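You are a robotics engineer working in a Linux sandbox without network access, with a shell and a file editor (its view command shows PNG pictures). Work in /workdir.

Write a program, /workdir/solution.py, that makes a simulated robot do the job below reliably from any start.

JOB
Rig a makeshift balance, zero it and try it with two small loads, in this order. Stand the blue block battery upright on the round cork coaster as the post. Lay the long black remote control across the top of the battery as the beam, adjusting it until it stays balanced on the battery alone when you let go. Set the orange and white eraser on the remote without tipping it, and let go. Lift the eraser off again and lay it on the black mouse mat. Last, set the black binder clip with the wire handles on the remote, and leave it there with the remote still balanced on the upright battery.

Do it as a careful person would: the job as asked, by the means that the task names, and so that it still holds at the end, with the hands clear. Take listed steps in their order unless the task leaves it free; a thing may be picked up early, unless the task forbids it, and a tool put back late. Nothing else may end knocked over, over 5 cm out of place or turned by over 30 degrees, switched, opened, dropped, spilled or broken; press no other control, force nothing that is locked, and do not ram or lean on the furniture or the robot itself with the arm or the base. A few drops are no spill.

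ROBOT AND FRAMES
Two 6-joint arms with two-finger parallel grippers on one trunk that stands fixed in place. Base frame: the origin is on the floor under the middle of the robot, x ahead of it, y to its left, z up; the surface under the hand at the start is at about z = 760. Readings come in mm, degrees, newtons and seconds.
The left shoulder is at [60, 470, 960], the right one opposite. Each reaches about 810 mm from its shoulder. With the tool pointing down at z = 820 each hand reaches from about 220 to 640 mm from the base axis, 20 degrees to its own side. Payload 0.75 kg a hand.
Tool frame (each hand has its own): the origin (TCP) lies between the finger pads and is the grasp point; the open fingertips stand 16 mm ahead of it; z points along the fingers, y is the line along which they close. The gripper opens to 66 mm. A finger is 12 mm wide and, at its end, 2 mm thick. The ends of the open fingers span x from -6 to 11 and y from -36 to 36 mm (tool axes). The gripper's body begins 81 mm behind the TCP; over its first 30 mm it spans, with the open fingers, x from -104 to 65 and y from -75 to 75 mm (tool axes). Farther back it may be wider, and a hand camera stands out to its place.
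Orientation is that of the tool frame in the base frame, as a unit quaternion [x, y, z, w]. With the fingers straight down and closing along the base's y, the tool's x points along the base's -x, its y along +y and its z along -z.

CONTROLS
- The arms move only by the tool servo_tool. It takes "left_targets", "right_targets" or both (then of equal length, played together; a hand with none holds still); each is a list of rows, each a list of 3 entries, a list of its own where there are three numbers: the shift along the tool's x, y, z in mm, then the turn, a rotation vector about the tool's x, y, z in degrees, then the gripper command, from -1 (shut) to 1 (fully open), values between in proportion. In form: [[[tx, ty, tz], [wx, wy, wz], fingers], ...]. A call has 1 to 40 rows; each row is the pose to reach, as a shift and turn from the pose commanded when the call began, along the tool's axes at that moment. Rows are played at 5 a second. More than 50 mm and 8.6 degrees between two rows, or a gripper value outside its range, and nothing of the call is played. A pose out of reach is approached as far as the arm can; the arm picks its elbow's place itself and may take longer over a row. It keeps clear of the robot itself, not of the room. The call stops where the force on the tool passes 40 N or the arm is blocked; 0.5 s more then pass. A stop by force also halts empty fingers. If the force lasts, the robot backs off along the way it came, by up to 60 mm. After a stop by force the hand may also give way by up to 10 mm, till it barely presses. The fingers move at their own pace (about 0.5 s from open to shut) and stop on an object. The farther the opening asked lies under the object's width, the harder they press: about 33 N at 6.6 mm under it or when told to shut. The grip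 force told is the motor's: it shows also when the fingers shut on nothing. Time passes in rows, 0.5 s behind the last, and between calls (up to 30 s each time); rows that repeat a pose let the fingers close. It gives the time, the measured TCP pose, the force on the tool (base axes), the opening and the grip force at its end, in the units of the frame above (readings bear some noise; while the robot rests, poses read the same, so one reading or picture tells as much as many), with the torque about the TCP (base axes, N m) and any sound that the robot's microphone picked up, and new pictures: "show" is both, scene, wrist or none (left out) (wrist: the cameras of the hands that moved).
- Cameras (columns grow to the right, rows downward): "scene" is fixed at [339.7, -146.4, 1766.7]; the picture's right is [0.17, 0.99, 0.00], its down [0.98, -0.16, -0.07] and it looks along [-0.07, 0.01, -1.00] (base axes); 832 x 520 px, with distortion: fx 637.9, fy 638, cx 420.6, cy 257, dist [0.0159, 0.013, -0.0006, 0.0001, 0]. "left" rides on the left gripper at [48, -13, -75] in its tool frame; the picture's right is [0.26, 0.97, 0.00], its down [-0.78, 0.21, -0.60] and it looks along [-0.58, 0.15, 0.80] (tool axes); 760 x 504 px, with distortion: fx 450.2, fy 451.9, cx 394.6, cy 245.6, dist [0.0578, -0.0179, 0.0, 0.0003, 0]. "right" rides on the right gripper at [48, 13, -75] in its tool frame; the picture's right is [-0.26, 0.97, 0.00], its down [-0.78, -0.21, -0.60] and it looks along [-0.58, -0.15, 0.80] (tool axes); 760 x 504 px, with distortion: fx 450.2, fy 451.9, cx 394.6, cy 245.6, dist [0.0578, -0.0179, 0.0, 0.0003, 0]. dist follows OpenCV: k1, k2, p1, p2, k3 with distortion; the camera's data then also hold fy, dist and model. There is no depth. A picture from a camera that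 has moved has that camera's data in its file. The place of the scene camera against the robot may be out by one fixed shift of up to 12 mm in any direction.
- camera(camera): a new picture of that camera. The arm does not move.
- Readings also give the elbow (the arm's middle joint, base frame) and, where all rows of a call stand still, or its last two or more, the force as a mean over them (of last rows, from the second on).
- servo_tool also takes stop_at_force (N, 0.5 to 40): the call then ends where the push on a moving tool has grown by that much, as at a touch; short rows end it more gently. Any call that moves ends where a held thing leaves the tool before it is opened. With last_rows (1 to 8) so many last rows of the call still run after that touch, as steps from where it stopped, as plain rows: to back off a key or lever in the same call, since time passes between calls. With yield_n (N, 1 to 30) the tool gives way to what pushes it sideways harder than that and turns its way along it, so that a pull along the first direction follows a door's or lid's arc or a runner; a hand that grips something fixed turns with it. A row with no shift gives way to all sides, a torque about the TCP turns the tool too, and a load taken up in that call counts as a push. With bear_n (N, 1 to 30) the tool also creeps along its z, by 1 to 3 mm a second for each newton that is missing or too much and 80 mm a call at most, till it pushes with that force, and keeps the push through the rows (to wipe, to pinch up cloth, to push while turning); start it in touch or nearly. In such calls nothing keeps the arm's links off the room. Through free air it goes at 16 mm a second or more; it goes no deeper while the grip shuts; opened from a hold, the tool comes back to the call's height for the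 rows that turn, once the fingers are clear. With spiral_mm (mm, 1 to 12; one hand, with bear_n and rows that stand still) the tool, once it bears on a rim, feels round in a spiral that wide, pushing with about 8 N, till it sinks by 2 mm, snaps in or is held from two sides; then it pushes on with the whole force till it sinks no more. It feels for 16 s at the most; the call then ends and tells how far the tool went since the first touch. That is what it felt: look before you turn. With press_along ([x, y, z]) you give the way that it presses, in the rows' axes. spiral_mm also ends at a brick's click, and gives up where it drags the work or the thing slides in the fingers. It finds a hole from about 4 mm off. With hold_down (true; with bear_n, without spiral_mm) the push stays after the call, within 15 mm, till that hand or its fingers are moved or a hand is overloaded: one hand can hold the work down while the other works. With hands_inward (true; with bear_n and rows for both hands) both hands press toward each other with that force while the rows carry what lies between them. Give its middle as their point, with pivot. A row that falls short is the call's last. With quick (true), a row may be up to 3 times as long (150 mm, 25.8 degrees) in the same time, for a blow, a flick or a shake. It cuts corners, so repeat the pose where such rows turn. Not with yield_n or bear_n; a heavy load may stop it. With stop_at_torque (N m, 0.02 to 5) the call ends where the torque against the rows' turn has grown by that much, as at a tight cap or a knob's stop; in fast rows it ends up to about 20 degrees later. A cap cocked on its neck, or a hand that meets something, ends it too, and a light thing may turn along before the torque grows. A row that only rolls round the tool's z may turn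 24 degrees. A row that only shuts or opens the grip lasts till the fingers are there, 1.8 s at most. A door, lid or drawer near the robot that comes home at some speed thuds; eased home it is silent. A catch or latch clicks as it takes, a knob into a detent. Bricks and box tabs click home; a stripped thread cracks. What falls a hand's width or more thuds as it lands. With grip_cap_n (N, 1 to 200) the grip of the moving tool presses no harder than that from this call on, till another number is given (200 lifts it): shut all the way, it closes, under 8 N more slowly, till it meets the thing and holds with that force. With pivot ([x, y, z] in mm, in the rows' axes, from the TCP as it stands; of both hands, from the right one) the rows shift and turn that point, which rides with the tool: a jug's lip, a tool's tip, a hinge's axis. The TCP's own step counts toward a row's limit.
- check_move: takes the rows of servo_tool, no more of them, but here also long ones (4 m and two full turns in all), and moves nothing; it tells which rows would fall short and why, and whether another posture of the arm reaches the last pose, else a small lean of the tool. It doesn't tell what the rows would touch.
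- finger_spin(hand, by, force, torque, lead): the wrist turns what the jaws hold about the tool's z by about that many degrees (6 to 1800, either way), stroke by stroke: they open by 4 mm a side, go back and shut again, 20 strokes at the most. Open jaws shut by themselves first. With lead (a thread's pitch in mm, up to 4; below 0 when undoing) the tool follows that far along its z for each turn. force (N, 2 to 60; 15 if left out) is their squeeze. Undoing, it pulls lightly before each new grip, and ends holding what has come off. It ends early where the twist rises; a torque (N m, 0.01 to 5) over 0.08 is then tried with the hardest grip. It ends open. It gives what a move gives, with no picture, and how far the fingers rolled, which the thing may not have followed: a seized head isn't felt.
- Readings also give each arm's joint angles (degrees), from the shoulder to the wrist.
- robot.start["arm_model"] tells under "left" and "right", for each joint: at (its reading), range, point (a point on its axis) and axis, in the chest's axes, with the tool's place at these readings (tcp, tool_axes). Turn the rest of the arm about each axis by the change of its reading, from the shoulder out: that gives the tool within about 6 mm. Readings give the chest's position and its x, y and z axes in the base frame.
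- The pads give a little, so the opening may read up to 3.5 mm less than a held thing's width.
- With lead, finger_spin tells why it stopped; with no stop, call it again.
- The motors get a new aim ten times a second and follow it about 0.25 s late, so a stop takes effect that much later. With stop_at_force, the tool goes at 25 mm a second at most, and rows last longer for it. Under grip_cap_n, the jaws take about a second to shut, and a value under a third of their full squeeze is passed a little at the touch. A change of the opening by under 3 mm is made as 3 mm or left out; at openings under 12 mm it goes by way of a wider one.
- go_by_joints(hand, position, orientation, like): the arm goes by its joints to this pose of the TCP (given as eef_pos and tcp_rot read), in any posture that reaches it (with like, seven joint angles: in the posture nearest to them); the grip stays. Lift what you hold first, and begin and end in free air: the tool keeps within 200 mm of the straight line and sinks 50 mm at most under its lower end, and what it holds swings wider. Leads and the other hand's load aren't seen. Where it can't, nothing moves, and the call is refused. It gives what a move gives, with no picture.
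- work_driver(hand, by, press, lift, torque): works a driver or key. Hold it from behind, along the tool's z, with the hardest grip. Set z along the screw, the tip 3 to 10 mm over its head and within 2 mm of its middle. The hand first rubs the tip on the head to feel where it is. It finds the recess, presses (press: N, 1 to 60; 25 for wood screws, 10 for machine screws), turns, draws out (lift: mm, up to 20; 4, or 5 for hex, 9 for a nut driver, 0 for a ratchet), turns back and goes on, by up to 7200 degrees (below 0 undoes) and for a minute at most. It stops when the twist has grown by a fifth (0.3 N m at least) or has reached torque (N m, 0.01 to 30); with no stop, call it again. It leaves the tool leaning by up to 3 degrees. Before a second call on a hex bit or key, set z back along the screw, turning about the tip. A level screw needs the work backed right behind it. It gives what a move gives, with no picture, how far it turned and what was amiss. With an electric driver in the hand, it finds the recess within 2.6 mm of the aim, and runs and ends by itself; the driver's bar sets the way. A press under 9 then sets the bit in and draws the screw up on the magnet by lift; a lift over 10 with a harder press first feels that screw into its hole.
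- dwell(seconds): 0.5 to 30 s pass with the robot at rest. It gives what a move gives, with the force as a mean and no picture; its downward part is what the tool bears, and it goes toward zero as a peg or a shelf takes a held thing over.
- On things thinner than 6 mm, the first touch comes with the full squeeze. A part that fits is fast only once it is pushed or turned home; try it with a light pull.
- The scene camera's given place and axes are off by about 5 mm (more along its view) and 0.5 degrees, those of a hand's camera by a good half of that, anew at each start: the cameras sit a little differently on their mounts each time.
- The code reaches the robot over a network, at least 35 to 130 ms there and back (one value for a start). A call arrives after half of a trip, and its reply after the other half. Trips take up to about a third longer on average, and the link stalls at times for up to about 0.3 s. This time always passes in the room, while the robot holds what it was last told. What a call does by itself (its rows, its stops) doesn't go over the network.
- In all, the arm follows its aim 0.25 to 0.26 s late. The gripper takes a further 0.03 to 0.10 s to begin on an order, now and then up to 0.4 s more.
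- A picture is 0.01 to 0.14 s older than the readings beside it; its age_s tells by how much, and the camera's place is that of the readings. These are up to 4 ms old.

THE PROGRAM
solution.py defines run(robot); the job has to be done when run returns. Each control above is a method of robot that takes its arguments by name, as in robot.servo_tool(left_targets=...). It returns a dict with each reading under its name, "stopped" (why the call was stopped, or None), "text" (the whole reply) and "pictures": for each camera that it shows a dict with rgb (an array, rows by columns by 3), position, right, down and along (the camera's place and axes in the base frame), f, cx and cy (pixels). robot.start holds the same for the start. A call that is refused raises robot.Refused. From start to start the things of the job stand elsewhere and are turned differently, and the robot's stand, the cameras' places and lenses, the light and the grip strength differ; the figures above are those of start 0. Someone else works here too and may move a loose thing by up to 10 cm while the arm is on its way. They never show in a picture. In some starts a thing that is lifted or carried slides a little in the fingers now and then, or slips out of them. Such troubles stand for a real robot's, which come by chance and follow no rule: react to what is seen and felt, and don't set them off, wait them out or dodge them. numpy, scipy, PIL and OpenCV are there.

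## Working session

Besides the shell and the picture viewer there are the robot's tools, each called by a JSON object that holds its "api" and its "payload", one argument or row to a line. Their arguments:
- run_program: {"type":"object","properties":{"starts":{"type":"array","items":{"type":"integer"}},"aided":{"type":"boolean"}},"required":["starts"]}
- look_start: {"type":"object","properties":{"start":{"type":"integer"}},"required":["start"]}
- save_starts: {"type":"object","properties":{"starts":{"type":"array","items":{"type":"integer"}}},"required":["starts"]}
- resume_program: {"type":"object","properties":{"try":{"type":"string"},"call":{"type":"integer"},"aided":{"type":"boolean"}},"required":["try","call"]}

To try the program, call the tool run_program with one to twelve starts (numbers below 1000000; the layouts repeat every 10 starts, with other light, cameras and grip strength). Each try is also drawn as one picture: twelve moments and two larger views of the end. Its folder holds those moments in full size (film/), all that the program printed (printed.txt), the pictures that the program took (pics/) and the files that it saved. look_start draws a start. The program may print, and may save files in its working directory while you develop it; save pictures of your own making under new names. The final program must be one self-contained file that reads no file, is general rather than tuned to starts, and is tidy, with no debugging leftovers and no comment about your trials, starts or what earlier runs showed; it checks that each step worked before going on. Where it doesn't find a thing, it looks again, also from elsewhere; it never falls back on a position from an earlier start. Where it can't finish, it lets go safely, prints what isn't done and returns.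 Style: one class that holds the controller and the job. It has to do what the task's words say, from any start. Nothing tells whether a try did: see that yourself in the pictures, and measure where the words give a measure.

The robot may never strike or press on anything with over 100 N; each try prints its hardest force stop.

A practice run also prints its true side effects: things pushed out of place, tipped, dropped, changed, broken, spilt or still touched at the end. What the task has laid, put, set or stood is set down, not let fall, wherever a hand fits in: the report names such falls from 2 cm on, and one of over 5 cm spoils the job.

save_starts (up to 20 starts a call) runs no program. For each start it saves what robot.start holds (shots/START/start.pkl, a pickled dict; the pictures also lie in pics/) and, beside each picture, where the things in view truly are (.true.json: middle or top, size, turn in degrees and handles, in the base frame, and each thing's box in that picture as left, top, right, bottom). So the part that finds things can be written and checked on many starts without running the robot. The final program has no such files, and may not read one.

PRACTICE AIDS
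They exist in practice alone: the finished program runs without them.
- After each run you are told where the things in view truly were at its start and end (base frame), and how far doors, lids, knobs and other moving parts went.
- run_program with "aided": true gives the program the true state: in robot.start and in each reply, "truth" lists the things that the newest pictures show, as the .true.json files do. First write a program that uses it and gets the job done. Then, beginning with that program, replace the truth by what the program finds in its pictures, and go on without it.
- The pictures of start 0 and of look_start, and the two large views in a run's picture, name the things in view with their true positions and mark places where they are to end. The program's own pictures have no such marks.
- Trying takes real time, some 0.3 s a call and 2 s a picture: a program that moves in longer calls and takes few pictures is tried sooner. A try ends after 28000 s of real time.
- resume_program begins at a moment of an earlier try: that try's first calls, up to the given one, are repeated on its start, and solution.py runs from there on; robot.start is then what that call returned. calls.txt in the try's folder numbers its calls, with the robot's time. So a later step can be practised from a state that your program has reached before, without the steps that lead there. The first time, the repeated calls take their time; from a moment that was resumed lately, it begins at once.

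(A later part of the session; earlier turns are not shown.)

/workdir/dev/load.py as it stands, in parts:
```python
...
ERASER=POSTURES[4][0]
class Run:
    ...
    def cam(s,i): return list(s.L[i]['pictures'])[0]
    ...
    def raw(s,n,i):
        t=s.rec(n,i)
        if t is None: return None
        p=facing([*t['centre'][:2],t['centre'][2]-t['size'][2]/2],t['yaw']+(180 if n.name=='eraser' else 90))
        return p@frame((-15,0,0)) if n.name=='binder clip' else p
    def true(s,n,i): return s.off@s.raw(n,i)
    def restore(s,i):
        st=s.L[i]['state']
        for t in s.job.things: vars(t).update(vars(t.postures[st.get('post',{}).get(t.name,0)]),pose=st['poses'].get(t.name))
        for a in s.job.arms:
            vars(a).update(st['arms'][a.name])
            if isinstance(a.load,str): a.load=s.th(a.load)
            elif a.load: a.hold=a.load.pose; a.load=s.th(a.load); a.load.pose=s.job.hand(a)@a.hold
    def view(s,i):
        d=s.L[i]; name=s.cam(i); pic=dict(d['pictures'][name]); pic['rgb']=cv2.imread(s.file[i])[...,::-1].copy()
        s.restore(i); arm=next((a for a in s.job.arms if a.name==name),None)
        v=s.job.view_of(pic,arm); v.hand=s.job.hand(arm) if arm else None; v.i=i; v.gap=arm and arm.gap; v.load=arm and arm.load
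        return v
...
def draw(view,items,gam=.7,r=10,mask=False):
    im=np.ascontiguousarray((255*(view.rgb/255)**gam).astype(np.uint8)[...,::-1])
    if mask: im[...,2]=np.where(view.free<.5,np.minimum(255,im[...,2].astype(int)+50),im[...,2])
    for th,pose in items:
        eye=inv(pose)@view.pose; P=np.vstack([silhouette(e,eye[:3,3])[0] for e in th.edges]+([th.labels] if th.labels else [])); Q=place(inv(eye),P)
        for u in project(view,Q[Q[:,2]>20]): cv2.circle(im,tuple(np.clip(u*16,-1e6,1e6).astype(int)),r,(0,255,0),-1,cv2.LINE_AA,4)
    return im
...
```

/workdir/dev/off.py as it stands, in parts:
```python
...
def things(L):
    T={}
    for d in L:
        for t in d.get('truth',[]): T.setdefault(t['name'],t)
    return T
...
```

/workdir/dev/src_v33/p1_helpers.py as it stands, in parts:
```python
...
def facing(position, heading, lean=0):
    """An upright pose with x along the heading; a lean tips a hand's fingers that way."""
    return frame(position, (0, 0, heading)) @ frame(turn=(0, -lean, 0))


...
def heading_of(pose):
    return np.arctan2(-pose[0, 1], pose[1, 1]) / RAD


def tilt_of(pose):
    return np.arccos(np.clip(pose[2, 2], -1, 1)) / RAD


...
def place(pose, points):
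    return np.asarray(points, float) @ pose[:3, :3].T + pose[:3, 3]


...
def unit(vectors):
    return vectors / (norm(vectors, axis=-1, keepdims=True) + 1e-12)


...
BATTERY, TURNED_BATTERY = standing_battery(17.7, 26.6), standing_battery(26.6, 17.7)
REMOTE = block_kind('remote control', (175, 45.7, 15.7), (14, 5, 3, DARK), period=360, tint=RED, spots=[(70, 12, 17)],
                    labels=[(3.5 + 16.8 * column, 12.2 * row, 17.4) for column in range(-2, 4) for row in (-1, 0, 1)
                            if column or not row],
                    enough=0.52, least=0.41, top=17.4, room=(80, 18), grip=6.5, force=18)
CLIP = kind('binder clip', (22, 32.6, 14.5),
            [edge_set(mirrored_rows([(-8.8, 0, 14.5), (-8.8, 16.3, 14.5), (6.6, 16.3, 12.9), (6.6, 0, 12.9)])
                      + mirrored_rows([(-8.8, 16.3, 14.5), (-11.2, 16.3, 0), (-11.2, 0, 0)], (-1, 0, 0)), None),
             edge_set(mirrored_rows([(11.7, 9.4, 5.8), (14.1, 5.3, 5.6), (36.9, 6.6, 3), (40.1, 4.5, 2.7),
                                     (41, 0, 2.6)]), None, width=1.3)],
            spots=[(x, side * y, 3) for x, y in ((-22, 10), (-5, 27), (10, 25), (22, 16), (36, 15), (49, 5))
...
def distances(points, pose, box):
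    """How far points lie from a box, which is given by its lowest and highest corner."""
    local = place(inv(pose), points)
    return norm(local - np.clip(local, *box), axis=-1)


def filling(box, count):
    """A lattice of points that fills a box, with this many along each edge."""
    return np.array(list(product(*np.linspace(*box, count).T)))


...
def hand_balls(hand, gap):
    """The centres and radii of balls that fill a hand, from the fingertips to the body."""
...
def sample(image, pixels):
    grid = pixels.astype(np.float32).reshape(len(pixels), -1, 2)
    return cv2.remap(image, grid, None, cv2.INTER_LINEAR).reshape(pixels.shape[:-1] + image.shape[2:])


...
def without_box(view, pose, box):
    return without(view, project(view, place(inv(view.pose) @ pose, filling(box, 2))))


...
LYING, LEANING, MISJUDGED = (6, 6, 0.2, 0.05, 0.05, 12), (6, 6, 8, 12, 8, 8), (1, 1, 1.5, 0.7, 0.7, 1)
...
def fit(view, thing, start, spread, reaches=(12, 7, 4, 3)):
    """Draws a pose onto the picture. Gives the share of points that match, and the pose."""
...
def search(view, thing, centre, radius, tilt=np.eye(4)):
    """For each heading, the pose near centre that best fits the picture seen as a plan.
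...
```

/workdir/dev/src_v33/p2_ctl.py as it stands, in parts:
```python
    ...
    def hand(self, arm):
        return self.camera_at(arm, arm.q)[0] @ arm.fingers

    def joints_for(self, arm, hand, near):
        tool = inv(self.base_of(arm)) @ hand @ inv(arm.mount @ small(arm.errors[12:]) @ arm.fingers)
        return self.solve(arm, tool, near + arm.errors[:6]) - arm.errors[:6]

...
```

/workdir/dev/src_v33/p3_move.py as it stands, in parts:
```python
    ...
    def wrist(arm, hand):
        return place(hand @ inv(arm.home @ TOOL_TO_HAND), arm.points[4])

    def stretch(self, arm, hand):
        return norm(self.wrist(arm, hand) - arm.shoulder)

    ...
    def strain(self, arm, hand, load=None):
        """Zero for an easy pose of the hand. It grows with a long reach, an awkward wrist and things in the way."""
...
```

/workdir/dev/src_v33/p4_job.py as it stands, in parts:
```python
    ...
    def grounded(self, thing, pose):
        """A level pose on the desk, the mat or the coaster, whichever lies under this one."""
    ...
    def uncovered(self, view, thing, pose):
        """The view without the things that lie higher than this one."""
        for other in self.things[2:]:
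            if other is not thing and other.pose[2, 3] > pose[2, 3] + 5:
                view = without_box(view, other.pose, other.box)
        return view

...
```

View /workdir/pics/x.png

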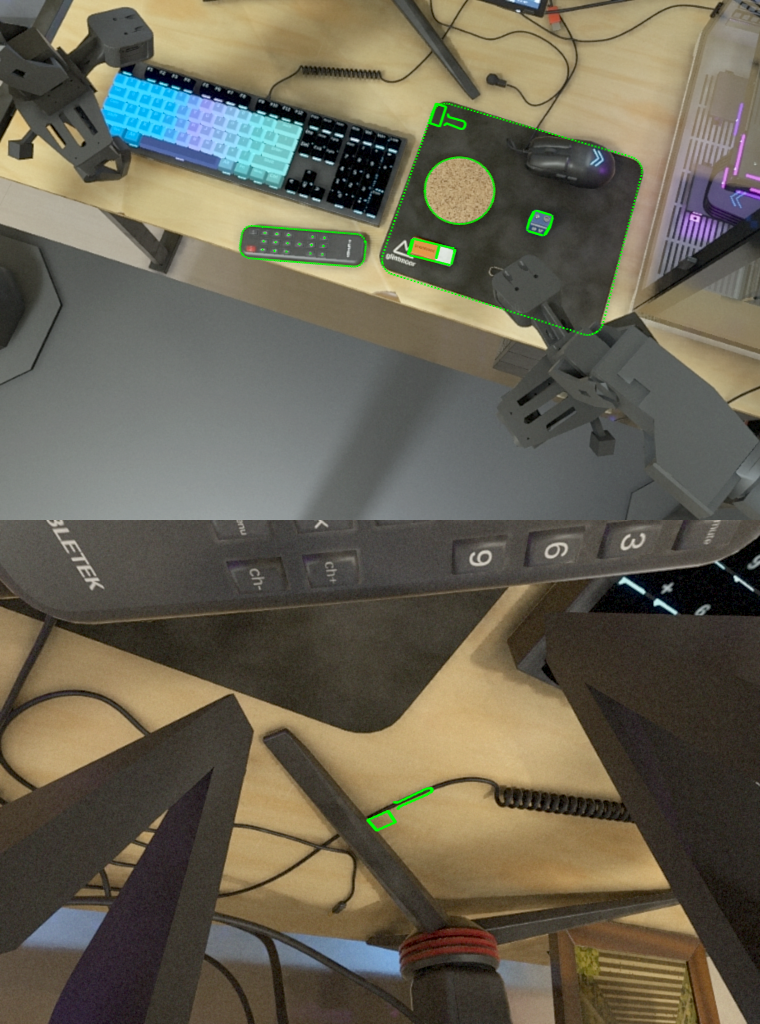

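```bash
cd /workdir; cat > dev/t_guess.py <<'E'
exec(open('/workdir/dev/load.py').read())
seen=set()
for d in sorted(glob.glob('/workdir/runs/0[12]*_start*'),reverse=True):
    n=os.path.basename(d); s=int(n.split('start')[1])
    if s in seen or not os.path.exists(d+'/log.pkl'): continue
    try:
        R=Run(n); i=R.idx[0]
        if R.cam(i)!='scene': continue
        p=R.L[i]['pictures']['scene']; st=R.L[R.idx[1]]['state']['poses']
    except Exception as e: continue
    seen.add(s); o='%-13s cam %s f %.0f'%(n,np.round(p['position']).astype(int),p['f'])
    for th in (BATTERY,REMOTE,ERASER,CLIP):
        t=R.raw(th,R.cal+3)
        o+=' %s %4.0f'%(th.name[:3],norm((st[th.name]-t)[:2,3]) if t is not None else -1)
    print(o)
E
python3 dev/t_guess.py
```

```text
025_start153  cam [  78 -120 1720] f 700 bat    9 rem    7 era    8 bin  259
025_start149  cam [   84     7  1706] f 700 bat    4 rem    6 era    5 bin    5
025_start148  cam [ 258  -29 1754] f 694 bat    9 rem    6 era    6 bin    8
025_start147  cam [ 478   -5 1756] f 649 bat    6 rem    5 era    6 bin    5
025_start146  cam [  59  -42 1717] f 700 bat    4 rem    7 era    4 bin    3
025_start145  cam [  636    87  1710] f 700 bat    7 rem   13 era   10 bin    7
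025_start144  cam [ 271 -153 1750] f 700 bat    7 rem   13 era   10 bin    9
025_start143  cam [   85   120  2074] f 700 bat   15 rem   11 era   13 bin   14
025_start142  cam [  510   224  2093] f 700 bat   14 rem    6 era   15 bin   15
025_start141  cam [ 471 -104 2107] f 700 bat   20 rem   21 era   21 bin   20
025_start140  cam [  632     9  1716] f 700 bat    5 rem    6 era    5 bin    5
025_start132  cam [ 379 -283 1736] f 637 bat    5 rem    5 era    5 bin    7
024_start138  cam [  109   133  1709] f 700 bat   20 rem   22 era   20 bin   20
024_start137  cam [  518   132  1740] f 700 bat   17 rem   13 era   14 bin   15
024_start136  cam [ 231   -3 1756] f 700 bat   15 rem   12 era   14 bin   15
024_start134  cam [  564   101  1727] f 700 bat   20 rem   19 era   20 bin   20
024_start131  cam [  107   224  1718] f 700 bat   16 rem   10 era   13 bin   15
024_start125  cam [ 770  -11 2039] f 700 bat   21 rem   22 era   22 bin   22
024_start120  cam [ 318 -108 1771] f 700 bat    6 rem    9 era    8 bin    8
023_start129  cam [  536   165  1716] f 700 bat   17 rem   18 era   19 bin   20
023_start123  cam [  212    23  1750] f 659 bat    4 rem    3 era    1 bin    4
021_start118  cam [ 559 -122 1731] f 572 bat   15 rem   15 era   15 bin   16
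021_start117  cam [ 519 -236 1713] f 580 bat   10 rem    9 era    8 bin    6
021_start114  cam [ 219  -40 1760] f 608 bat    7 rem   10 era    8 bin    7
021_start113  cam [  104    84  1720] f 695 bat    4 rem    8 era    5 bin    6
021_start102  cam [  547   102  1749] f 700 bat   14 rem   10 era    9 bin   12
021_start100  cam [ 163  -62 2114] f 700 bat  135 rem    3 era    4 bin    3
020_start111  cam [ 164   -6 1757] f 700 bat   10 rem    9 era    9 bin   10
019_start112  cam [   35    33  1704] f 700 bat    3 rem    5 era    4 bin    4
015_start109  cam [ 563 -129 1734] f 589 bat    9 rem    2 era   10 bin    9
015_start108  cam [ 572 -163 2083] f 700 bat    9 rem   12 era   10 bin    9
015_start107  cam [  615    94  1722] f 700 bat   12 rem   10 era   12 bin   12
015_start106  cam [ 607 -134 1698] f 576 bat   14 rem   13 era   14 bin   14
015_start105  cam [ 156  -27 1729] f 700 bat    9 rem    6 era    7 bin    8
015_start104  cam [ 576  -21 1727] f 640 bat   11 rem   12 era   12 bin   10
015_start103  cam [ 225   -7 1754] f 700 bat   10 rem   10 era   10 bin   10
015_start101  cam [   16    45  1714] f 700 bat    3 rem    1 era    2 bin    2
014_start9    cam [ 587 -156 2085] f 700 bat   18 rem   24 era   19 bin   20
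014_start8    cam [  558   134  1730] f 700 bat    2 rem   11 era    3 bin    3
014_start7    cam [  711   267  2033] f 700 bat   10 rem   17 era   11 bin   10
014_start5    cam [ 238   -4 1748] f 700 bat   17 rem   15 era   16 bin   18
013_start6    cam [  -7   31 1692] f 700 bat   16 rem   17 era   16 bin   18
013_start4    cam [  722    48  2047] f 700 bat    8 rem   11 era    8 bin   10
013_start3    cam [   37     2  1708] f 700 bat   15 rem   14 era   15 bin   16
013_start2    cam [ 637  -13 1734] f 700 bat   16 rem   12 era   15 bin   14
013_start1    cam [  356    68  1770] f 590 bat   13 rem   13 era   11 bin   10
012_start0    cam [ 340 -146 1767] f 638 bat   17 rem   14 era   16 bin   76
```

```bash
cd /workdir; cat > dev/t_false.py <<'E'
exec(open('/workdir/dev/load.py').read())
import random; random.seed(int(sys.argv[1])); out=[]
for n in sys.argv[2:]:
    R=Run(n); j=R.job
    cand=[i for i in R.after if R.cam(i)=='right' and not R.L[i]['state']['arms']['right']['load'] and R.L[i]['right_finger_gap']>60]
    for i in random.sample(cand,min(3,len(cand))):
        v=R.view(i)
        for name in ('binder clip','eraser','battery'):
            R.restore(i); th=R.th(name); tp=R.true(th,i)
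            w=without_box(v,tp,(np.array(th.box[0])-6,np.array(th.box[1])+6))
            d=v.hand[:3,3]-v.pose[:3,3]; p=v.pose[:3,3]+d*(763-v.pose[2,3])/d[2]; near=facing(p,0)
            th.pose=near; t0=time.time(); w=j.uncovered(w,th,near)
            for m in (j.fit_level,j.fit_leaning):
                for k,post in enumerate(th.postures):
                    s,pose=m(w,th,post,near,110)
                    if s>post.enough-.06:
                        low=place(pose,filling(post.box,2))[:,2].min()-j.grounded(th,pose)[2,3]
                        prop=min(distances(place(pose,filling(post.box,3)),o.pose,o.box).min() for o in j.things[1:] if o is not th)
                        print(n,i,name,k,m.__name__,'%.2f'%s,place(inv(j.mat.pose),pose[:3,3]).round(),'tilt %.0f low %.0f prop %.0f'%(tilt_of(pose),low,prop),'FALSE' if s>post.enough else '',flush=True)
        print(n,i,'done',flush=True)
E
(timeout 560 python3 dev/t_false.py 1 025_start14{0,1,2,3,4,5} > /tmp/f1.txt 2>&1 &) ; timeout 560 python3 dev/t_false.py 2 025_start14{6,7,8,9} 025_start153 025_start132 > /tmp/f2.txt 2>&1; sleep 10; cat /tmp/f1.txt /tmp/f2.txt | grep -v done; cat /tmp/f1.txt /tmp/f2.txt | grep -c done
```

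```text
Traceback (most recent call last):
  File "/workdir/dev/t_false.py", line 5, in <module>
    cand=[i for i in R.after if R.cam(i)=='right' and not R.L[i]['state']['arms']['right']['load'] and R.L[i]['right_finger_gap']>60]
                                                                                                       ~~~~~~^^^^^^^^^^^^^^^^^^^^
KeyError: 'right_finger_gap'
Traceback (most recent call last):
  File "/workdir/dev/t_false.py", line 5, in <module>
    cand=[i for i in R.after if R.cam(i)=='right' and not R.L[i]['state']['arms']['right']['load'] and R.L[i]['right_finger_gap']>60]
                                                                                                       ~~~~~~^^^^^^^^^^^^^^^^^^^^
KeyError: 'right_finger_gap'
0
```

```bash
cd /workdir; sed -i "s/R.L\[i\]\['right_finger_gap'\]>60/R.L[i]['state']['arms']['right']['gap']>60/" dev/t_false.py
(timeout 560 python3 dev/t_false.py 1 025_start14{0,1,2,3,4,5} > /tmp/f1.txt 2>&1 &) ; timeout 560 python3 dev/t_false.py 2 025_start14{6,7,8,9} 025_start153 025_start132 > /tmp/f2.txt 2>&1; sleep 10; cat /tmp/f1.txt /tmp/f2.txt | grep -v done; cat /tmp/f1.txt /tmp/f2.txt | grep -c done
```

```text
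025_start140 145 eraser 1 fit_leaning 0.82 [ 146.00  117.00   20.00] tilt 19 low 9 prop 61 FALSE
025_start140 145 battery 1 fit_level 0.61 [-60.00 180.00  -0.00] tilt 0 low -0 prop 33 
025_start140 201 binder clip 0 fit_leaning 0.70 [ 135.00  121.00   20.00] tilt 46 low -3 prop 47 FALSE
025_start140 201 battery 0 fit_leaning 0.93 [-67.00 174.00  17.00] tilt 27 low 9 prop 7 FALSE
025_start140 201 battery 2 fit_leaning 0.84 [182.00 128.00  -7.00] tilt 33 low -17 prop 92 FALSE
025_start140 281 binder clip 0 fit_leaning 0.83 [156.00 136.00 -10.00] tilt 47 low -29 prop 71 FALSE
025_start141 49 eraser 1 fit_level 0.55 [ 7.00 -7.00  3.00] tilt 0 low -0 prop 8 
025_start142 285 binder clip 0 fit_leaning 0.70 [ 115.00  118.00   35.00] tilt 37 low 16 prop 39 FALSE
025_start142 285 battery 2 fit_level 0.59 [-75.00 190.00   0.00] tilt 0 low 0 prop 39 
025_start142 285 battery 0 fit_leaning 0.94 [-68.00 171.00  22.00] tilt 28 low 14 prop 4 FALSE
025_start142 285 battery 2 fit_leaning 0.95 [-67.00 183.00  19.00] tilt 31 low 9 prop 23 FALSE
025_start143 272 battery 0 fit_leaning 0.97 [-67.00 170.00  23.00] tilt 28 low 16 prop 3 FALSE
025_start143 272 battery 2 fit_leaning 0.94 [-66.00 182.00  19.00] tilt 31 low 9 prop 23 FALSE
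025_start143 228 battery 0 fit_leaning 0.80 [  26.00  193.00   37.00] tilt 39 low 27 prop 21 FALSE
025_start143 228 battery 1 fit_leaning 0.77 [   5.00  183.00   62.00] tilt 58 low 44 prop 19 FALSE
025_start143 228 battery 2 fit_leaning 0.74 [  16.00  172.00   60.00] tilt 35 low 49 prop 8 FALSE
025_start144 192 battery 0 fit_leaning 0.78 [  27.00  193.00   35.00] tilt 40 low 25 prop 28 FALSE
025_start146 50 eraser 0 fit_level 0.60 [ 11.00   1.00   3.00] tilt 0 low -0 prop 1 
025_start146 285 eraser 1 fit_level 0.57 [  44.00  209.00    0.00] tilt 0 low 0 prop 45 
025_start146 285 battery 0 fit_leaning 0.97 [-68.00 174.00  17.00] tilt 29 low 9 prop 7 FALSE
025_start146 285 battery 1 fit_leaning 0.68 [   9.00  184.00   58.00] tilt 59 low 38 prop 27 FALSE
025_start146 283 battery 1 fit_leaning 0.72 [137.00 -78.00   6.00] tilt 36 low -11 prop 89 FALSE
025_start147 277 battery 0 fit_leaning 0.70 [  24.00  174.00   48.00] tilt 42 low 39 prop 38 
025_start147 277 battery 1 fit_leaning 0.74 [  10.00  187.00   51.00] tilt 54 low 33 prop 35 FALSE
025_start147 277 battery 2 fit_leaning 0.74 [  16.00  181.00   56.00] tilt 31 low 48 prop 27 FALSE
025_start148 192 binder clip 0 fit_leaning 0.73 [155.00 134.00  -8.00] tilt 35 low -24 prop 71 FALSE
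025_start148 192 battery 1 fit_leaning 0.76 [  15.00  194.00   43.00] tilt 53 low 24 prop 40 FALSE
025_start148 192 battery 2 fit_leaning 0.84 [191.00 130.00 -16.00] tilt 30 low -23 prop 107 FALSE
025_start148 190 battery 0 fit_leaning 0.81 [  29.00  195.00   32.00] tilt 42 low 21 prop 28 FALSE
025_start148 190 battery 1 fit_leaning 0.75 [  15.00  195.00   42.00] tilt 52 low 24 prop 41 FALSE
025_start148 190 battery 2 fit_leaning 0.81 [190.00 130.00 -15.00] tilt 29 low -22 prop 106 FALSE
025_start148 154 battery 0 fit_leaning 0.69 [-70.00 197.00  -3.00] tilt 60 low -17 prop 64 
025_start149 151 battery 1 fit_level 0.64 [-69.00 190.00   0.00] tilt 0 low 0 prop 38 FALSE
025_start149 151 battery 1 fit_leaning 0.70 [-54.00  99.00  36.00] tilt 44 low 15 prop 12 FALSE
025_start153 311 binder clip 0 fit_leaning 0.78 [ 144.00   13.00   13.00] tilt 56 low -3 prop 66 FALSE
025_start153 311 eraser 1 fit_leaning 0.69 [ 284.00   35.00    1.00] tilt 18 low -2 prop 77 FALSE
025_start153 281 binder clip 0 fit_leaning 0.77 [ 142.00   13.00   14.00] tilt 54 low -2 prop 63 FALSE
025_start132 279 battery 1 fit_leaning 0.74 [118.00 -96.00  15.00] tilt 39 low -4 prop 76 FALSE
025_start132 198 binder clip 0 fit_leaning 0.86 [ 125.00   97.00   14.00] tilt 47 low -3 prop 56 FALSE
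32
```

```bash
cd /workdir; for n in eraser "binder clip" battery coaster "remote control"; do echo "$n: $(cat runs/02[1-5]_*/trace.txt | grep -E "spot (right|left) $n" | grep -v None | sed -E "s/.*$n ([0-9.\/]+) .*tilt ([0-9.]+).*tilt.*/\1:\2/" | grep -v spot | sort | head -14 | tr '\n' ' ')"; done; echo; cat runs/0{19,20,21,22,23,24}_*/trace.txt | grep -E " spot " | grep -v None | awk '{for(i=1;i<=NF;i++) if($i=="tilt" && $(i+1)>2.5){print; break}}' | cut -c1-190 | head -20; cat dev/t_fall.py
```

```text
eraser: 0.85/0.45:0.0 0.85/0.46:0.0 0.85/0.48:0.0 0.85/0.49:0.0 0.86/0.42:0.0 0.86/0.47:0.0 0.86/0.49:0.0 0.86/0.49:0.0 0.86/0.50:0.0 0.86/0.50:0.0 0.86/0.51:0.0 0.86/0.53:0.0 0.86/0.54:0.0 0.86/0.55:0.0 
binder clip: 0.32/0.76:57.4 0.32/0.79:55.9 0.35/0.68:54.9 0.36/0.67:23.8 0.36/0.77:57.5 0.37/0.77:54.3 0.40/0.73:58.5 0.41/0.73:56.8 0.45/0.71:22.5 0.47/0.77:16.2 0.49/0.75:19.3 0.51/0.75:47.2 0.51/0.80:17.6 0.63:0.1 
battery: 0.30/0.28/0.34/0.92/0.72/0.55:1.9 0.45/0.51/0.38/0.90/0.73/0.59:2.3 0.48/0.30/0.29/0.95/0.73/0.54:2.1 0.72/0.55/0.55:0.0 0.74/0.59/0.54:0.0 0.76/0.58/0.55:0.0 0.76/0.59/0.55:0.0 0.77/0.57/0.56:0.0 0.77/0.58/0.54:0.0 0.77/0.59/0.55:0.0 0.77/0.59/0.55:0.0 0.78/0.59/0.54:0.0 0.78/0.62/0.55:0.0 0.80/0.59/0.54:0.0 
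coaster: 0.81:0.1 0.81:0.1 0.82:0.1 0.82:0.1 0.83:0.0 0.83:0.1 0.83:0.1 0.84:0.0 0.84:0.0 0.84:0.0 0.84:0.0 0.84:0.0 0.84:0.0 0.84:0.1 
remote control: 0.64:0.1 0.65:0.0 0.66:0.0 0.66:0.3 0.67:0.0 0.67:0.1 0.68:0.0 0.68:0.3 0.69:0.1 0.69:0.1 0.70:0.0 0.70:0.0 0.70:0.1 0.70:0.2 

 72   172   spot right battery 0.39/0.92/0.48 at [401.8 -99.9 762.9] 9 tilt 0.0 | true-est [ -1.5   0.5 -14.9] yaw 0 tilt 90
109   244   spot right battery 0.38/1.00/0.61 at [ 420.0 -119.8  762.2] 134 tilt 0.0 | true-est [  2.9  -0.3 -14.2] yaw 0 tilt 90
158   327   spot right battery 0.43/1.00/0.61 at [ 416.3 -124.5  762.2] 134 tilt 0.0 | true-est [  2.1  -0.6 -14.2] yaw 0 tilt 90
192   390   spot right battery 0.40/0.99/0.59 at [ 419.7 -120.5  762.1] 134 tilt 0.0 | true-est [  2.4  -0.3 -14.1] yaw 0 tilt 90
241   475   spot right battery 0.43/1.00/0.61 at [ 417.5 -123.6  762.1] 134 tilt 0.0 | true-est [  2.3  -0.5 -14.2] yaw -0 tilt 90
280   545   spot right battery 0.41/1.00/0.61 at [ 419.1 -120.0  762.1] 134 tilt 0.0 | true-est [  3.0  -0.3 -14.1] yaw -0 tilt 90
329   629   spot right battery 0.43/1.00/0.61 at [ 415.5 -125.0  762.1] 134 tilt 0.0 | true-est [  2.6  -0.8 -14.1] yaw -0 tilt 90
366   696   spot right battery 0.39/1.00/0.60 at [ 419.9 -120.2  762.2] 134 tilt 0.0 | true-est [  3.0  -0.6 -14.2] yaw 0 tilt 90
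418   784   spot right battery 0.42/1.00/0.62 at [ 416.6 -123.9  762.2] 134 tilt 0.0 | true-est [  2.6  -0.6 -14.2] yaw 0 tilt 90
476   884   spot right battery 0.41/1.00/0.61 at [ 420.4 -120.6  762.1] 134 tilt 0.0 | true-est [  2.3  -0.5 -14.1] yaw 0 tilt 90
562  1035   spot right battery 0.42/1.00/0.87 at [ 418.5 -125.3  762.1] 134 tilt 0.0 | true-est [  2.8  -1.0 -14.1] yaw 0 tilt 90
582  1088   spot right battery 0.41/1.00/0.62 at [ 415.7 -127.9  762.2] 135 tilt 0.0 | true-est [  1.9   0.1 -14.2] yaw 0 tilt 90
603  1144   spot right battery 0.34/0.91/0.68 at [ 415.5 -128.2  762.2] 135 tilt 0.0 | true-est [  2.0  -0.3 -14.2] yaw -0 tilt 90
618  1187   spot right battery 0.35/0.98/0.81 at [ 414.7 -128.9  762.1] 135 tilt 0.0 | true-est [  2.7  -0.6 -14.1] yaw 1 tilt 90
715  1373   spot right battery 0.43/1.00/0.64 at [ 418.9 -120.6  762.2] 134 tilt 0.0 | true-est [  2.5  -0.2 -14.2] yaw 0 tilt 90
806  1529   spot right battery 0.41/1.00/0.87 at [ 415.4 -126.9  762.3] 133 tilt 0.0 | true-est [  2.5  -0.7 -14.3] yaw 1 tilt 90
821  1574   spot right battery 0.38/0.97/0.87 at [ 412.2 -130.2  762.1] 134 tilt 0.0 | true-est [  2.5  -1.1 -14.1] yaw 1 tilt 90
836  1618   spot right battery 0.38/0.97/0.70 at [ 409.3 -132.9  762.2] 135 tilt 0.0 | true-est [  2.3  -0.9 -14.2] yaw 1 tilt 90
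850  1659   spot right battery 0.27/0.91/0.45 at [ 407.2 -134.6  762.7] 137 tilt 0.0 | true-est [  2.0  -0.8 -14.7] yaw 0 tilt 90
864  1700   spot right battery 0.27/0.91/0.48 at [ 403.5 -138.4  762.7] 138 tilt 0.0 | true-est [  1.4  -1.2 -14.7] yaw -0 tilt 90
from load import *
# re-run spot on all logged spot views of a thing
run,pat=sys.argv[1:3]; R=Run(run); j=R.job; th=next(t for t in j.things if pat in t.name)
for i in R.where('spot.*'+pat)[int(sys.argv[3]):int(sys.argv[4])]:
    v=R.view(i); rec=R.rec(th,i); c=place(R.off,rec['centre']); t0=time.time()
    near=facing(place(v.hand,-(120+.4*th.size[0])*unit(inv(v.arm.fingers)[:3,3])),heading_of(th.pose))
    u=j.uncovered(v,th,near); F=[m(u,th,th.postures[0],near,110) for m in (j.fit_level,j.fit_leaning)]
    print(i,v.arm.name[0],'off %.0f'%norm((c-near[:3,3])[:2]),'tilt',rec['tilt'],' | '.join('%.2f e%.0f t%.0f'%(share(u,th.postures[0],p),norm(place(p,th.size*(0,0,.5))-c),tilt_of(p)) for m,p in F),j.spot(v,th,near,110),'%.1fs'%(time.time()-t0))
```

```bash
cd /workdir; grep -E "truth|spot" runs/0{16,17,18,19,20,21,22,23,24,25}_*/trace.txt | grep -E "('tilt': |tilt )([3-9]|[1-7][0-9])(,|$|\})" | cut -c1-230 | awk -F: '{c[$1]++; if(c[$1]<=2) print}' | head -20; grep -n "0.30/0.28/0.34\|0.45/0.51/0.38\|0.48/0.30/0.29" runs/02*/trace.txt | cut -c1-200; cat dev/t_lean.py | head -30
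```

```text
runs/017_start113/trace.txt:125   270 truth {'name': 'remote control', 'centre': [343.0, 4.0, 779.0], 'size': [46.0, 175.0, 17.0], 'yaw': 37.0, 'tilt': 19, 'foot_top_z': [761.0, 797.0], 'n': 125}
runs/017_start114/trace.txt:115   268 truth {'name': 'remote control', 'centre': [362.0, 25.0, 783.0], 'size': [46.0, 175.0, 17.0], 'yaw': -155.0, 'tilt': 42, 'foot_top_z': [762.0, 805.0], 'n': 115}
runs/019_start112/trace.txt:426   890   spot right binder clip 0.81 at [486.1 -56.4 834.5] 41 tilt 4.5 | true-est [ 0.5  1.3 -2.0] yaw -0 tilt 3
runs/019_start113/trace.txt:116   271   spot left remote control 0.31/0.70 at [ 365.5   19.6  783.9] 117 tilt 10.3 | true-est [-1.1 -0.1 -1.3] yaw -1 tilt 10
runs/019_start113/trace.txt:344   737   spot right binder clip 0.84 at [432.3 -62.1 833.7] 34 tilt 5.5 | true-est [ 0.6  1.2 -1.1] yaw -0 tilt 3
runs/020_start111/trace.txt:377   790   spot right binder clip 0.85 at [425.8  -9.9 834.6] 35 tilt 4.7 | true-est [ 0.6  0.5 -2.0] yaw -0 tilt 3
runs/020_start117/trace.txt:508  1044   spot right binder clip 0.75 at [476.1 -13.7 835.9] 42 tilt 4.9 | true-est [ 2.3  0.7 -3.2] yaw 0 tilt 3
runs/020_start118/trace.txt:166   367   spot left remote control 0.33/0.65 at [ 393.2   56.4  772.0] -58 tilt 20.1 | true-est [-1.1 -3.5 -1.4] yaw 1 tilt 20
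runs/020_start118/trace.txt:322   684   spot right binder clip 0.69 at [435.0 -56.5 763.1] 62 tilt 0.1 | true-est [-1.7  1.3  2.4] yaw 1 tilt 6
runs/021_start100/trace.txt:300   639   spot right binder clip 0.77 at [435.4 -58.9 833.6] 37 tilt 5.5 | true-est [ 0.7  1.1 -1.1] yaw -1 tilt 4
runs/021_start102/trace.txt:265   532   spot right binder clip 0.78 at [483.9 -57.3 834.6] 42 tilt 5.2 | true-est [ 0.7  0.7 -2.1] yaw 0 tilt 4
runs/021_start113/trace.txt:127   287   spot left remote control 0.73 at [279.4  -7.6 760.5] 101 tilt 0.1 | true-est [ 1.5  0.8  2.0] yaw 1 tilt 4
runs/021_start113/trace.txt:300   599   spot right binder clip 0.82 at [434.0 -59.7 833.4] 34 tilt 5.3 | true-est [ 0.1  1.3 -0.9] yaw -0 tilt 4
runs/021_start114/trace.txt:119   284   spot left remote control 0.66 at [ 379.6    6.2  769.0] -60 tilt 0.0 | true-est [-2.8 -2.2  3.5] yaw 1 tilt 3
runs/021_start114/trace.txt:335   715   spot right binder clip 0.83 at [426.7 -10.0 834.1] 41 tilt 5.4 | true-est [-0.2  0.8 -1.6] yaw 0 tilt 3
runs/021_start118/trace.txt:264   524   spot right binder clip 0.64 at [437.9 -54.6 763.0] 62 tilt 0.0 | true-est [-2.4  1.3  2.5] yaw 2 tilt 6
runs/021_start118/trace.txt:332   632   spot right binder clip 0.81 at [474.9 -11.0 836.6] 43 tilt 4.5 | true-est [ 2.7  0.9 -3.9] yaw -1 tilt 3
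runs/022_start120/trace.txt:267   542   spot right binder clip 0.87 at [435.1 -61.9 834.4] 38 tilt 5.4 | true-est [ 0.7  0.5 -1.8] yaw -1 tilt 4
runs/022_start123/trace.txt:282   570   spot right binder clip 0.82 at [430.0 -57.2 833.9] 37 tilt 4.9 | true-est [ 0.8  1.5 -1.3] yaw 0 tilt 3
runs/022_start125/trace.txt:293   588   spot right binder clip 0.82 at [485.5  -8.0 833.8] 43 tilt 5.1 | true-est [ 0.4  0.7 -1.3] yaw -1 tilt 4
runs/023_start120/trace.txt:21: 89   189   spot right battery 0.48/0.30/0.29/0.95/0.73/0.54 at [ 414.4 -272.8  760.4] 1 tilt 2.1 | true-est [ 0.0  0.7  2.6] yaw -1 tilt 0
runs/023_start125/trace.txt:23: 89   191   spot right battery 0.45/0.51/0.38/0.90/0.73/0.59 at [ 464.6 -203.4  759.9] -180 tilt 2.3 | true-est [ 0.1 -0.8  3.1] yaw -1 tilt 0
runs/024_start120/trace.txt:21: 88   187   spot right battery 0.30/0.28/0.34/0.92/0.72/0.55 at [ 413.5 -272.8  760.3] 1 tilt 1.9 | true-est [-0.6  1.0  2.6] yaw -1 tilt 0
from load import *
LEANING=(6,6,8,12,8,8)
ims=[]
for s in map(int,sys.argv[1:]):
    R=Run('017_start%d'%s); j=R.job; th=j.remote
    W=R.where('fallen view'); c=place(R.off,R.rec(th,W[-1])['centre'])
    for i in W:
        v=R.view(i); t0=time.time(); g=j.grounded(th,frame(c+(10,-10,0)))
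        H=[]
        for roll in (0,-20,20,-40,40):
            lift=abs(np.sin(roll*RAD))*th.size[1]/2+4
            H+=[(sc,roll,p) for sc,p in search(v,th,g[:3,3],110,frame((0,0,lift),(roll,0,0)))[:3]]
        H.sort(key=lambda h:-h[0])
        res=[(*fit(v,th,p,LEANING,(20,12,7,4,3)),k,roll) for k,(sc,roll,p) in enumerate(H)]
        res.sort(key=lambda r:-r[0]); m,p,k,roll=res[0]
        good=[(r[2],r[3]) for r in res if r[0]>m-.08]
        print(s,i,v.arm.name,'search %.2f'%H[0][0],H[0][1],(H[0][2][:2,3]-c[:2]).round(),'best %.2f'%m,'err',place(p,(0,0,8.7))-c,'tilt %.0f'%tilt_of(p),len(good),sorted(good)[:4],'%.1fs'%(time.time()-t0))
        ims.append(cv2.resize(crop(draw(v,[(th,p)],r=16),v,c,w=200,h=160,k=1),(380,304)))
while len(ims)%4: ims.append(ims[0]*0)
cv2.imwrite('/tmp/a%d.png'%s,np.vstack([np.hstack(ims[k:k+4]) for k in range(0,len(ims),4)]))grep: runs/018_*/trace.txt: No such file or directory
```

```bash
cd /workdir; cat > dev/t_b2.py <<'E'
exec(open('/workdir/dev/load.py').read())
R=Run('023_start120'); j=R.job; v=R.view(89); th=j.battery; print(th.pose[:3,3],R.true(th,89)[:3,3])
near=th.pose; u=j.uncovered(v,th,near); g=j.grounded(th,near)
S=search(u,BATTERY,g[:3,3],110)
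for sc,p in S[:10]: print('%.2f'%sc,p[:3,3],heading_of(p),'%.2f'%fit(u,BATTERY,j.grounded(th,p),LYING)[0])
cv2.imwrite('/workdir/pics/x.png',draw(u,[(BATTERY,S[0][1]),(BATTERY,R.true(th,89))],mask=True))
E
python3 dev/t_b2.py; sed -n 15,24p runs/023_start120/trace.txt | cut -c1-180
```

```text
[ 413.97 -181.20  763.44] [ 414.48 -272.19  763.00]
0.53 [ 423.97 -283.20  763.00] 77.33443150596707 0.29
0.53 [ 408.97 -281.20  763.00] 92.80131780716049 0.23
0.52 [ 422.97 -283.20  763.00] 69.60098835537036 0.43
0.52 [ 409.97 -280.20  763.00] 85.06787465656377 0.23
0.51 [ 408.97 -281.20  763.00] 100.53476095775719 0.23
0.51 [ 408.97 -281.20  763.00] 146.93541986133744 0.20
0.51 [ 394.97 -278.20  763.00] 177.86919246372426 0.16
0.51 [ 410.97 -279.20  763.00] 61.867545204773656 0.27
0.51 [ 402.97 -280.20  763.00] 170.13574931312755 0.05
0.51 [ 409.97 -281.20  763.00] 131.468533560144 0.08
 79   165 touch 10 steps [ 0.7 -1.3  3.0] > [-0.3 -0.3  0.1]
 80   165   load battery gap 16.80 loose 0.91 at [ 414.1 -273.7  763.5] -90 tilt 0.6 | true-est [-1.5  0.4 -0.5] yaw 90 tilt 0
 80   165      tight 0.94
EVENT 84 179s PREMOVED battery
 84   179 PROGRESS 1
 86   184   spot right coaster 0.84 at [435.3 -60.5 762.8] -2 tilt 0.1 | true-est [-0.2  0.3  0.2] yaw 2 tilt 0
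 89   189   spot right battery 0.48/0.30/0.29/0.95/0.73/0.54 at [ 414.4 -272.8  760.4] 1 tilt 2.1 | true-est [ 0.0  0.7  2.6] yaw -1 tilt 0
 93   208   spot right battery 0.77/0.59/0.55 at [ 412.4 -272.1  762.5] 179 tilt 0.0 | true-est [-2.1  0.0  0.5] yaw 1 tilt 0
 93   208 plan battery 0.00 cost 1349 lean 30 heading -1>35 strain 1334 0
 93   208 plan battery 0.00 cost 49 lean -21 heading 89>60 strain 13 0
```

View /workdir/pics/x.png

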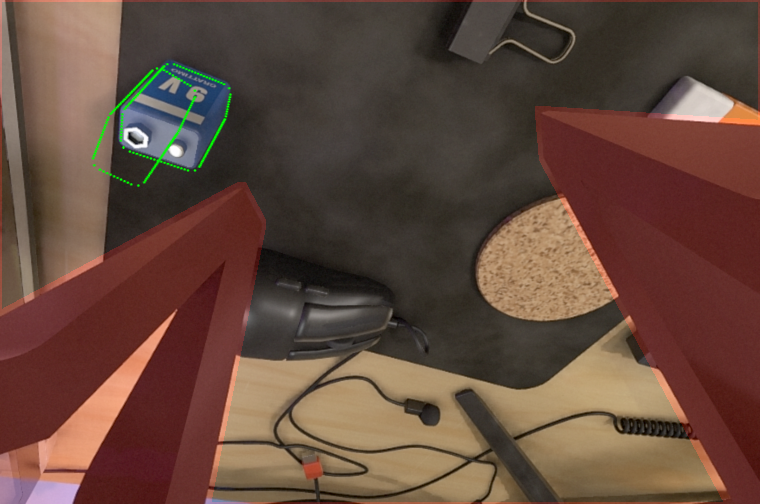

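```bash
cd /workdir; cat > dev/t_rest.py <<'E'
exec(open('/workdir/dev/load.py').read())
R=Run('025_start153'); R.restore(R.after[0]); j=R.job; arm=j.right
cams=[(x,y,1700) for x in (-10,80,200,350,600) for y in (-200,-120,0,120,250)]
things=np.array([(x+dx,y+dy,770) for x,y in ((410,-180),(330,-50),(330,-160)) for dx,dy in ((0,0),(0,50),(50,0),(50,50))])
for pos,h in (((170,-230,990),50),((170,-230,900),50),((170,-250,920),80),((150,-260,920),70),((150,-270,950),75),((130,-270,950),70),((170,-280,990),70),((170,-300,950),70),((150,-250,990),80)):
    g=facing(pos,h); c,r=hand_balls(g,66); c=np.vstack([c,np.linspace(j.wrist(arm,g),g[:3,3],5)[:3]]); r=np.r_[r,40,40,40]
    worst=[]
    for cam in cams:
        d=unit(things-cam); off=c[:,None]-np.array(cam); m=norm(off-(off*d).sum(-1,keepdims=True)*d,axis=-1)-r[:,None]; worst.append(m.min())
    worst=np.array(worst); q=j.joints_for(arm,g,arm.q)
    print(pos,h,'min %.0f'%worst.min(),'n<20:',(worst<20).sum(),'strain %.0f'%j.strain(arm,g),'stretch %.0f'%j.stretch(arm,g),q.round())
print(arm.limits)
E
python3 dev/t_rest.py
```

```text
(170, -230, 990) 50 min -28 n<20: 6 strain 0 stretch 362 [ 67.00 -15.00 117.00  -3.00  80.00  19.00]
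(170, -230, 900) 50 min -25 n<20: 5 strain 0 stretch 309 [ 66.00  -9.00 130.00  -3.00  61.00  19.00]
(170, -250, 920) 80 min -3 n<20: 2 strain 0 stretch 304 [ 65.00 -14.00 130.00  -3.00  66.00 -12.00]
(150, -260, 920) 70 min 4 n<20: 2 strain 0 stretch 290 [ 68.00 -18.00 134.00  -3.00  66.00   1.00]
(150, -270, 950) 75 min 3 n<20: 1 strain 0 stretch 302 [ 68.00 -22.00 131.00  -3.00  73.00  -4.00]
(130, -270, 950) 70 min 16 n<20: 1 strain 0 stretch 297 [ 72.00 -23.00 132.00  -3.00  73.00   5.00]
(170, -280, 990) 70 min -1 n<20: 2 strain 0 stretch 331 [ 62.00 -24.00 124.00  -3.00  81.00  -5.00]
(170, -300, 950) 70 min 21 n<20: 0 strain 0 stretch 290 [ 59.00 -25.00 134.00  -3.00  74.00  -8.00]
(150, -250, 990) 80 min -7 n<20: 2 strain 0 stretch 343 [ 70.00 -20.00 122.00  -3.00  80.00  -7.00]
[[-175.00 -104.00    2.00 -175.00 -105.00 -175.00]
 [ 175.00   70.00  178.00  175.00  126.00  175.00]]
```

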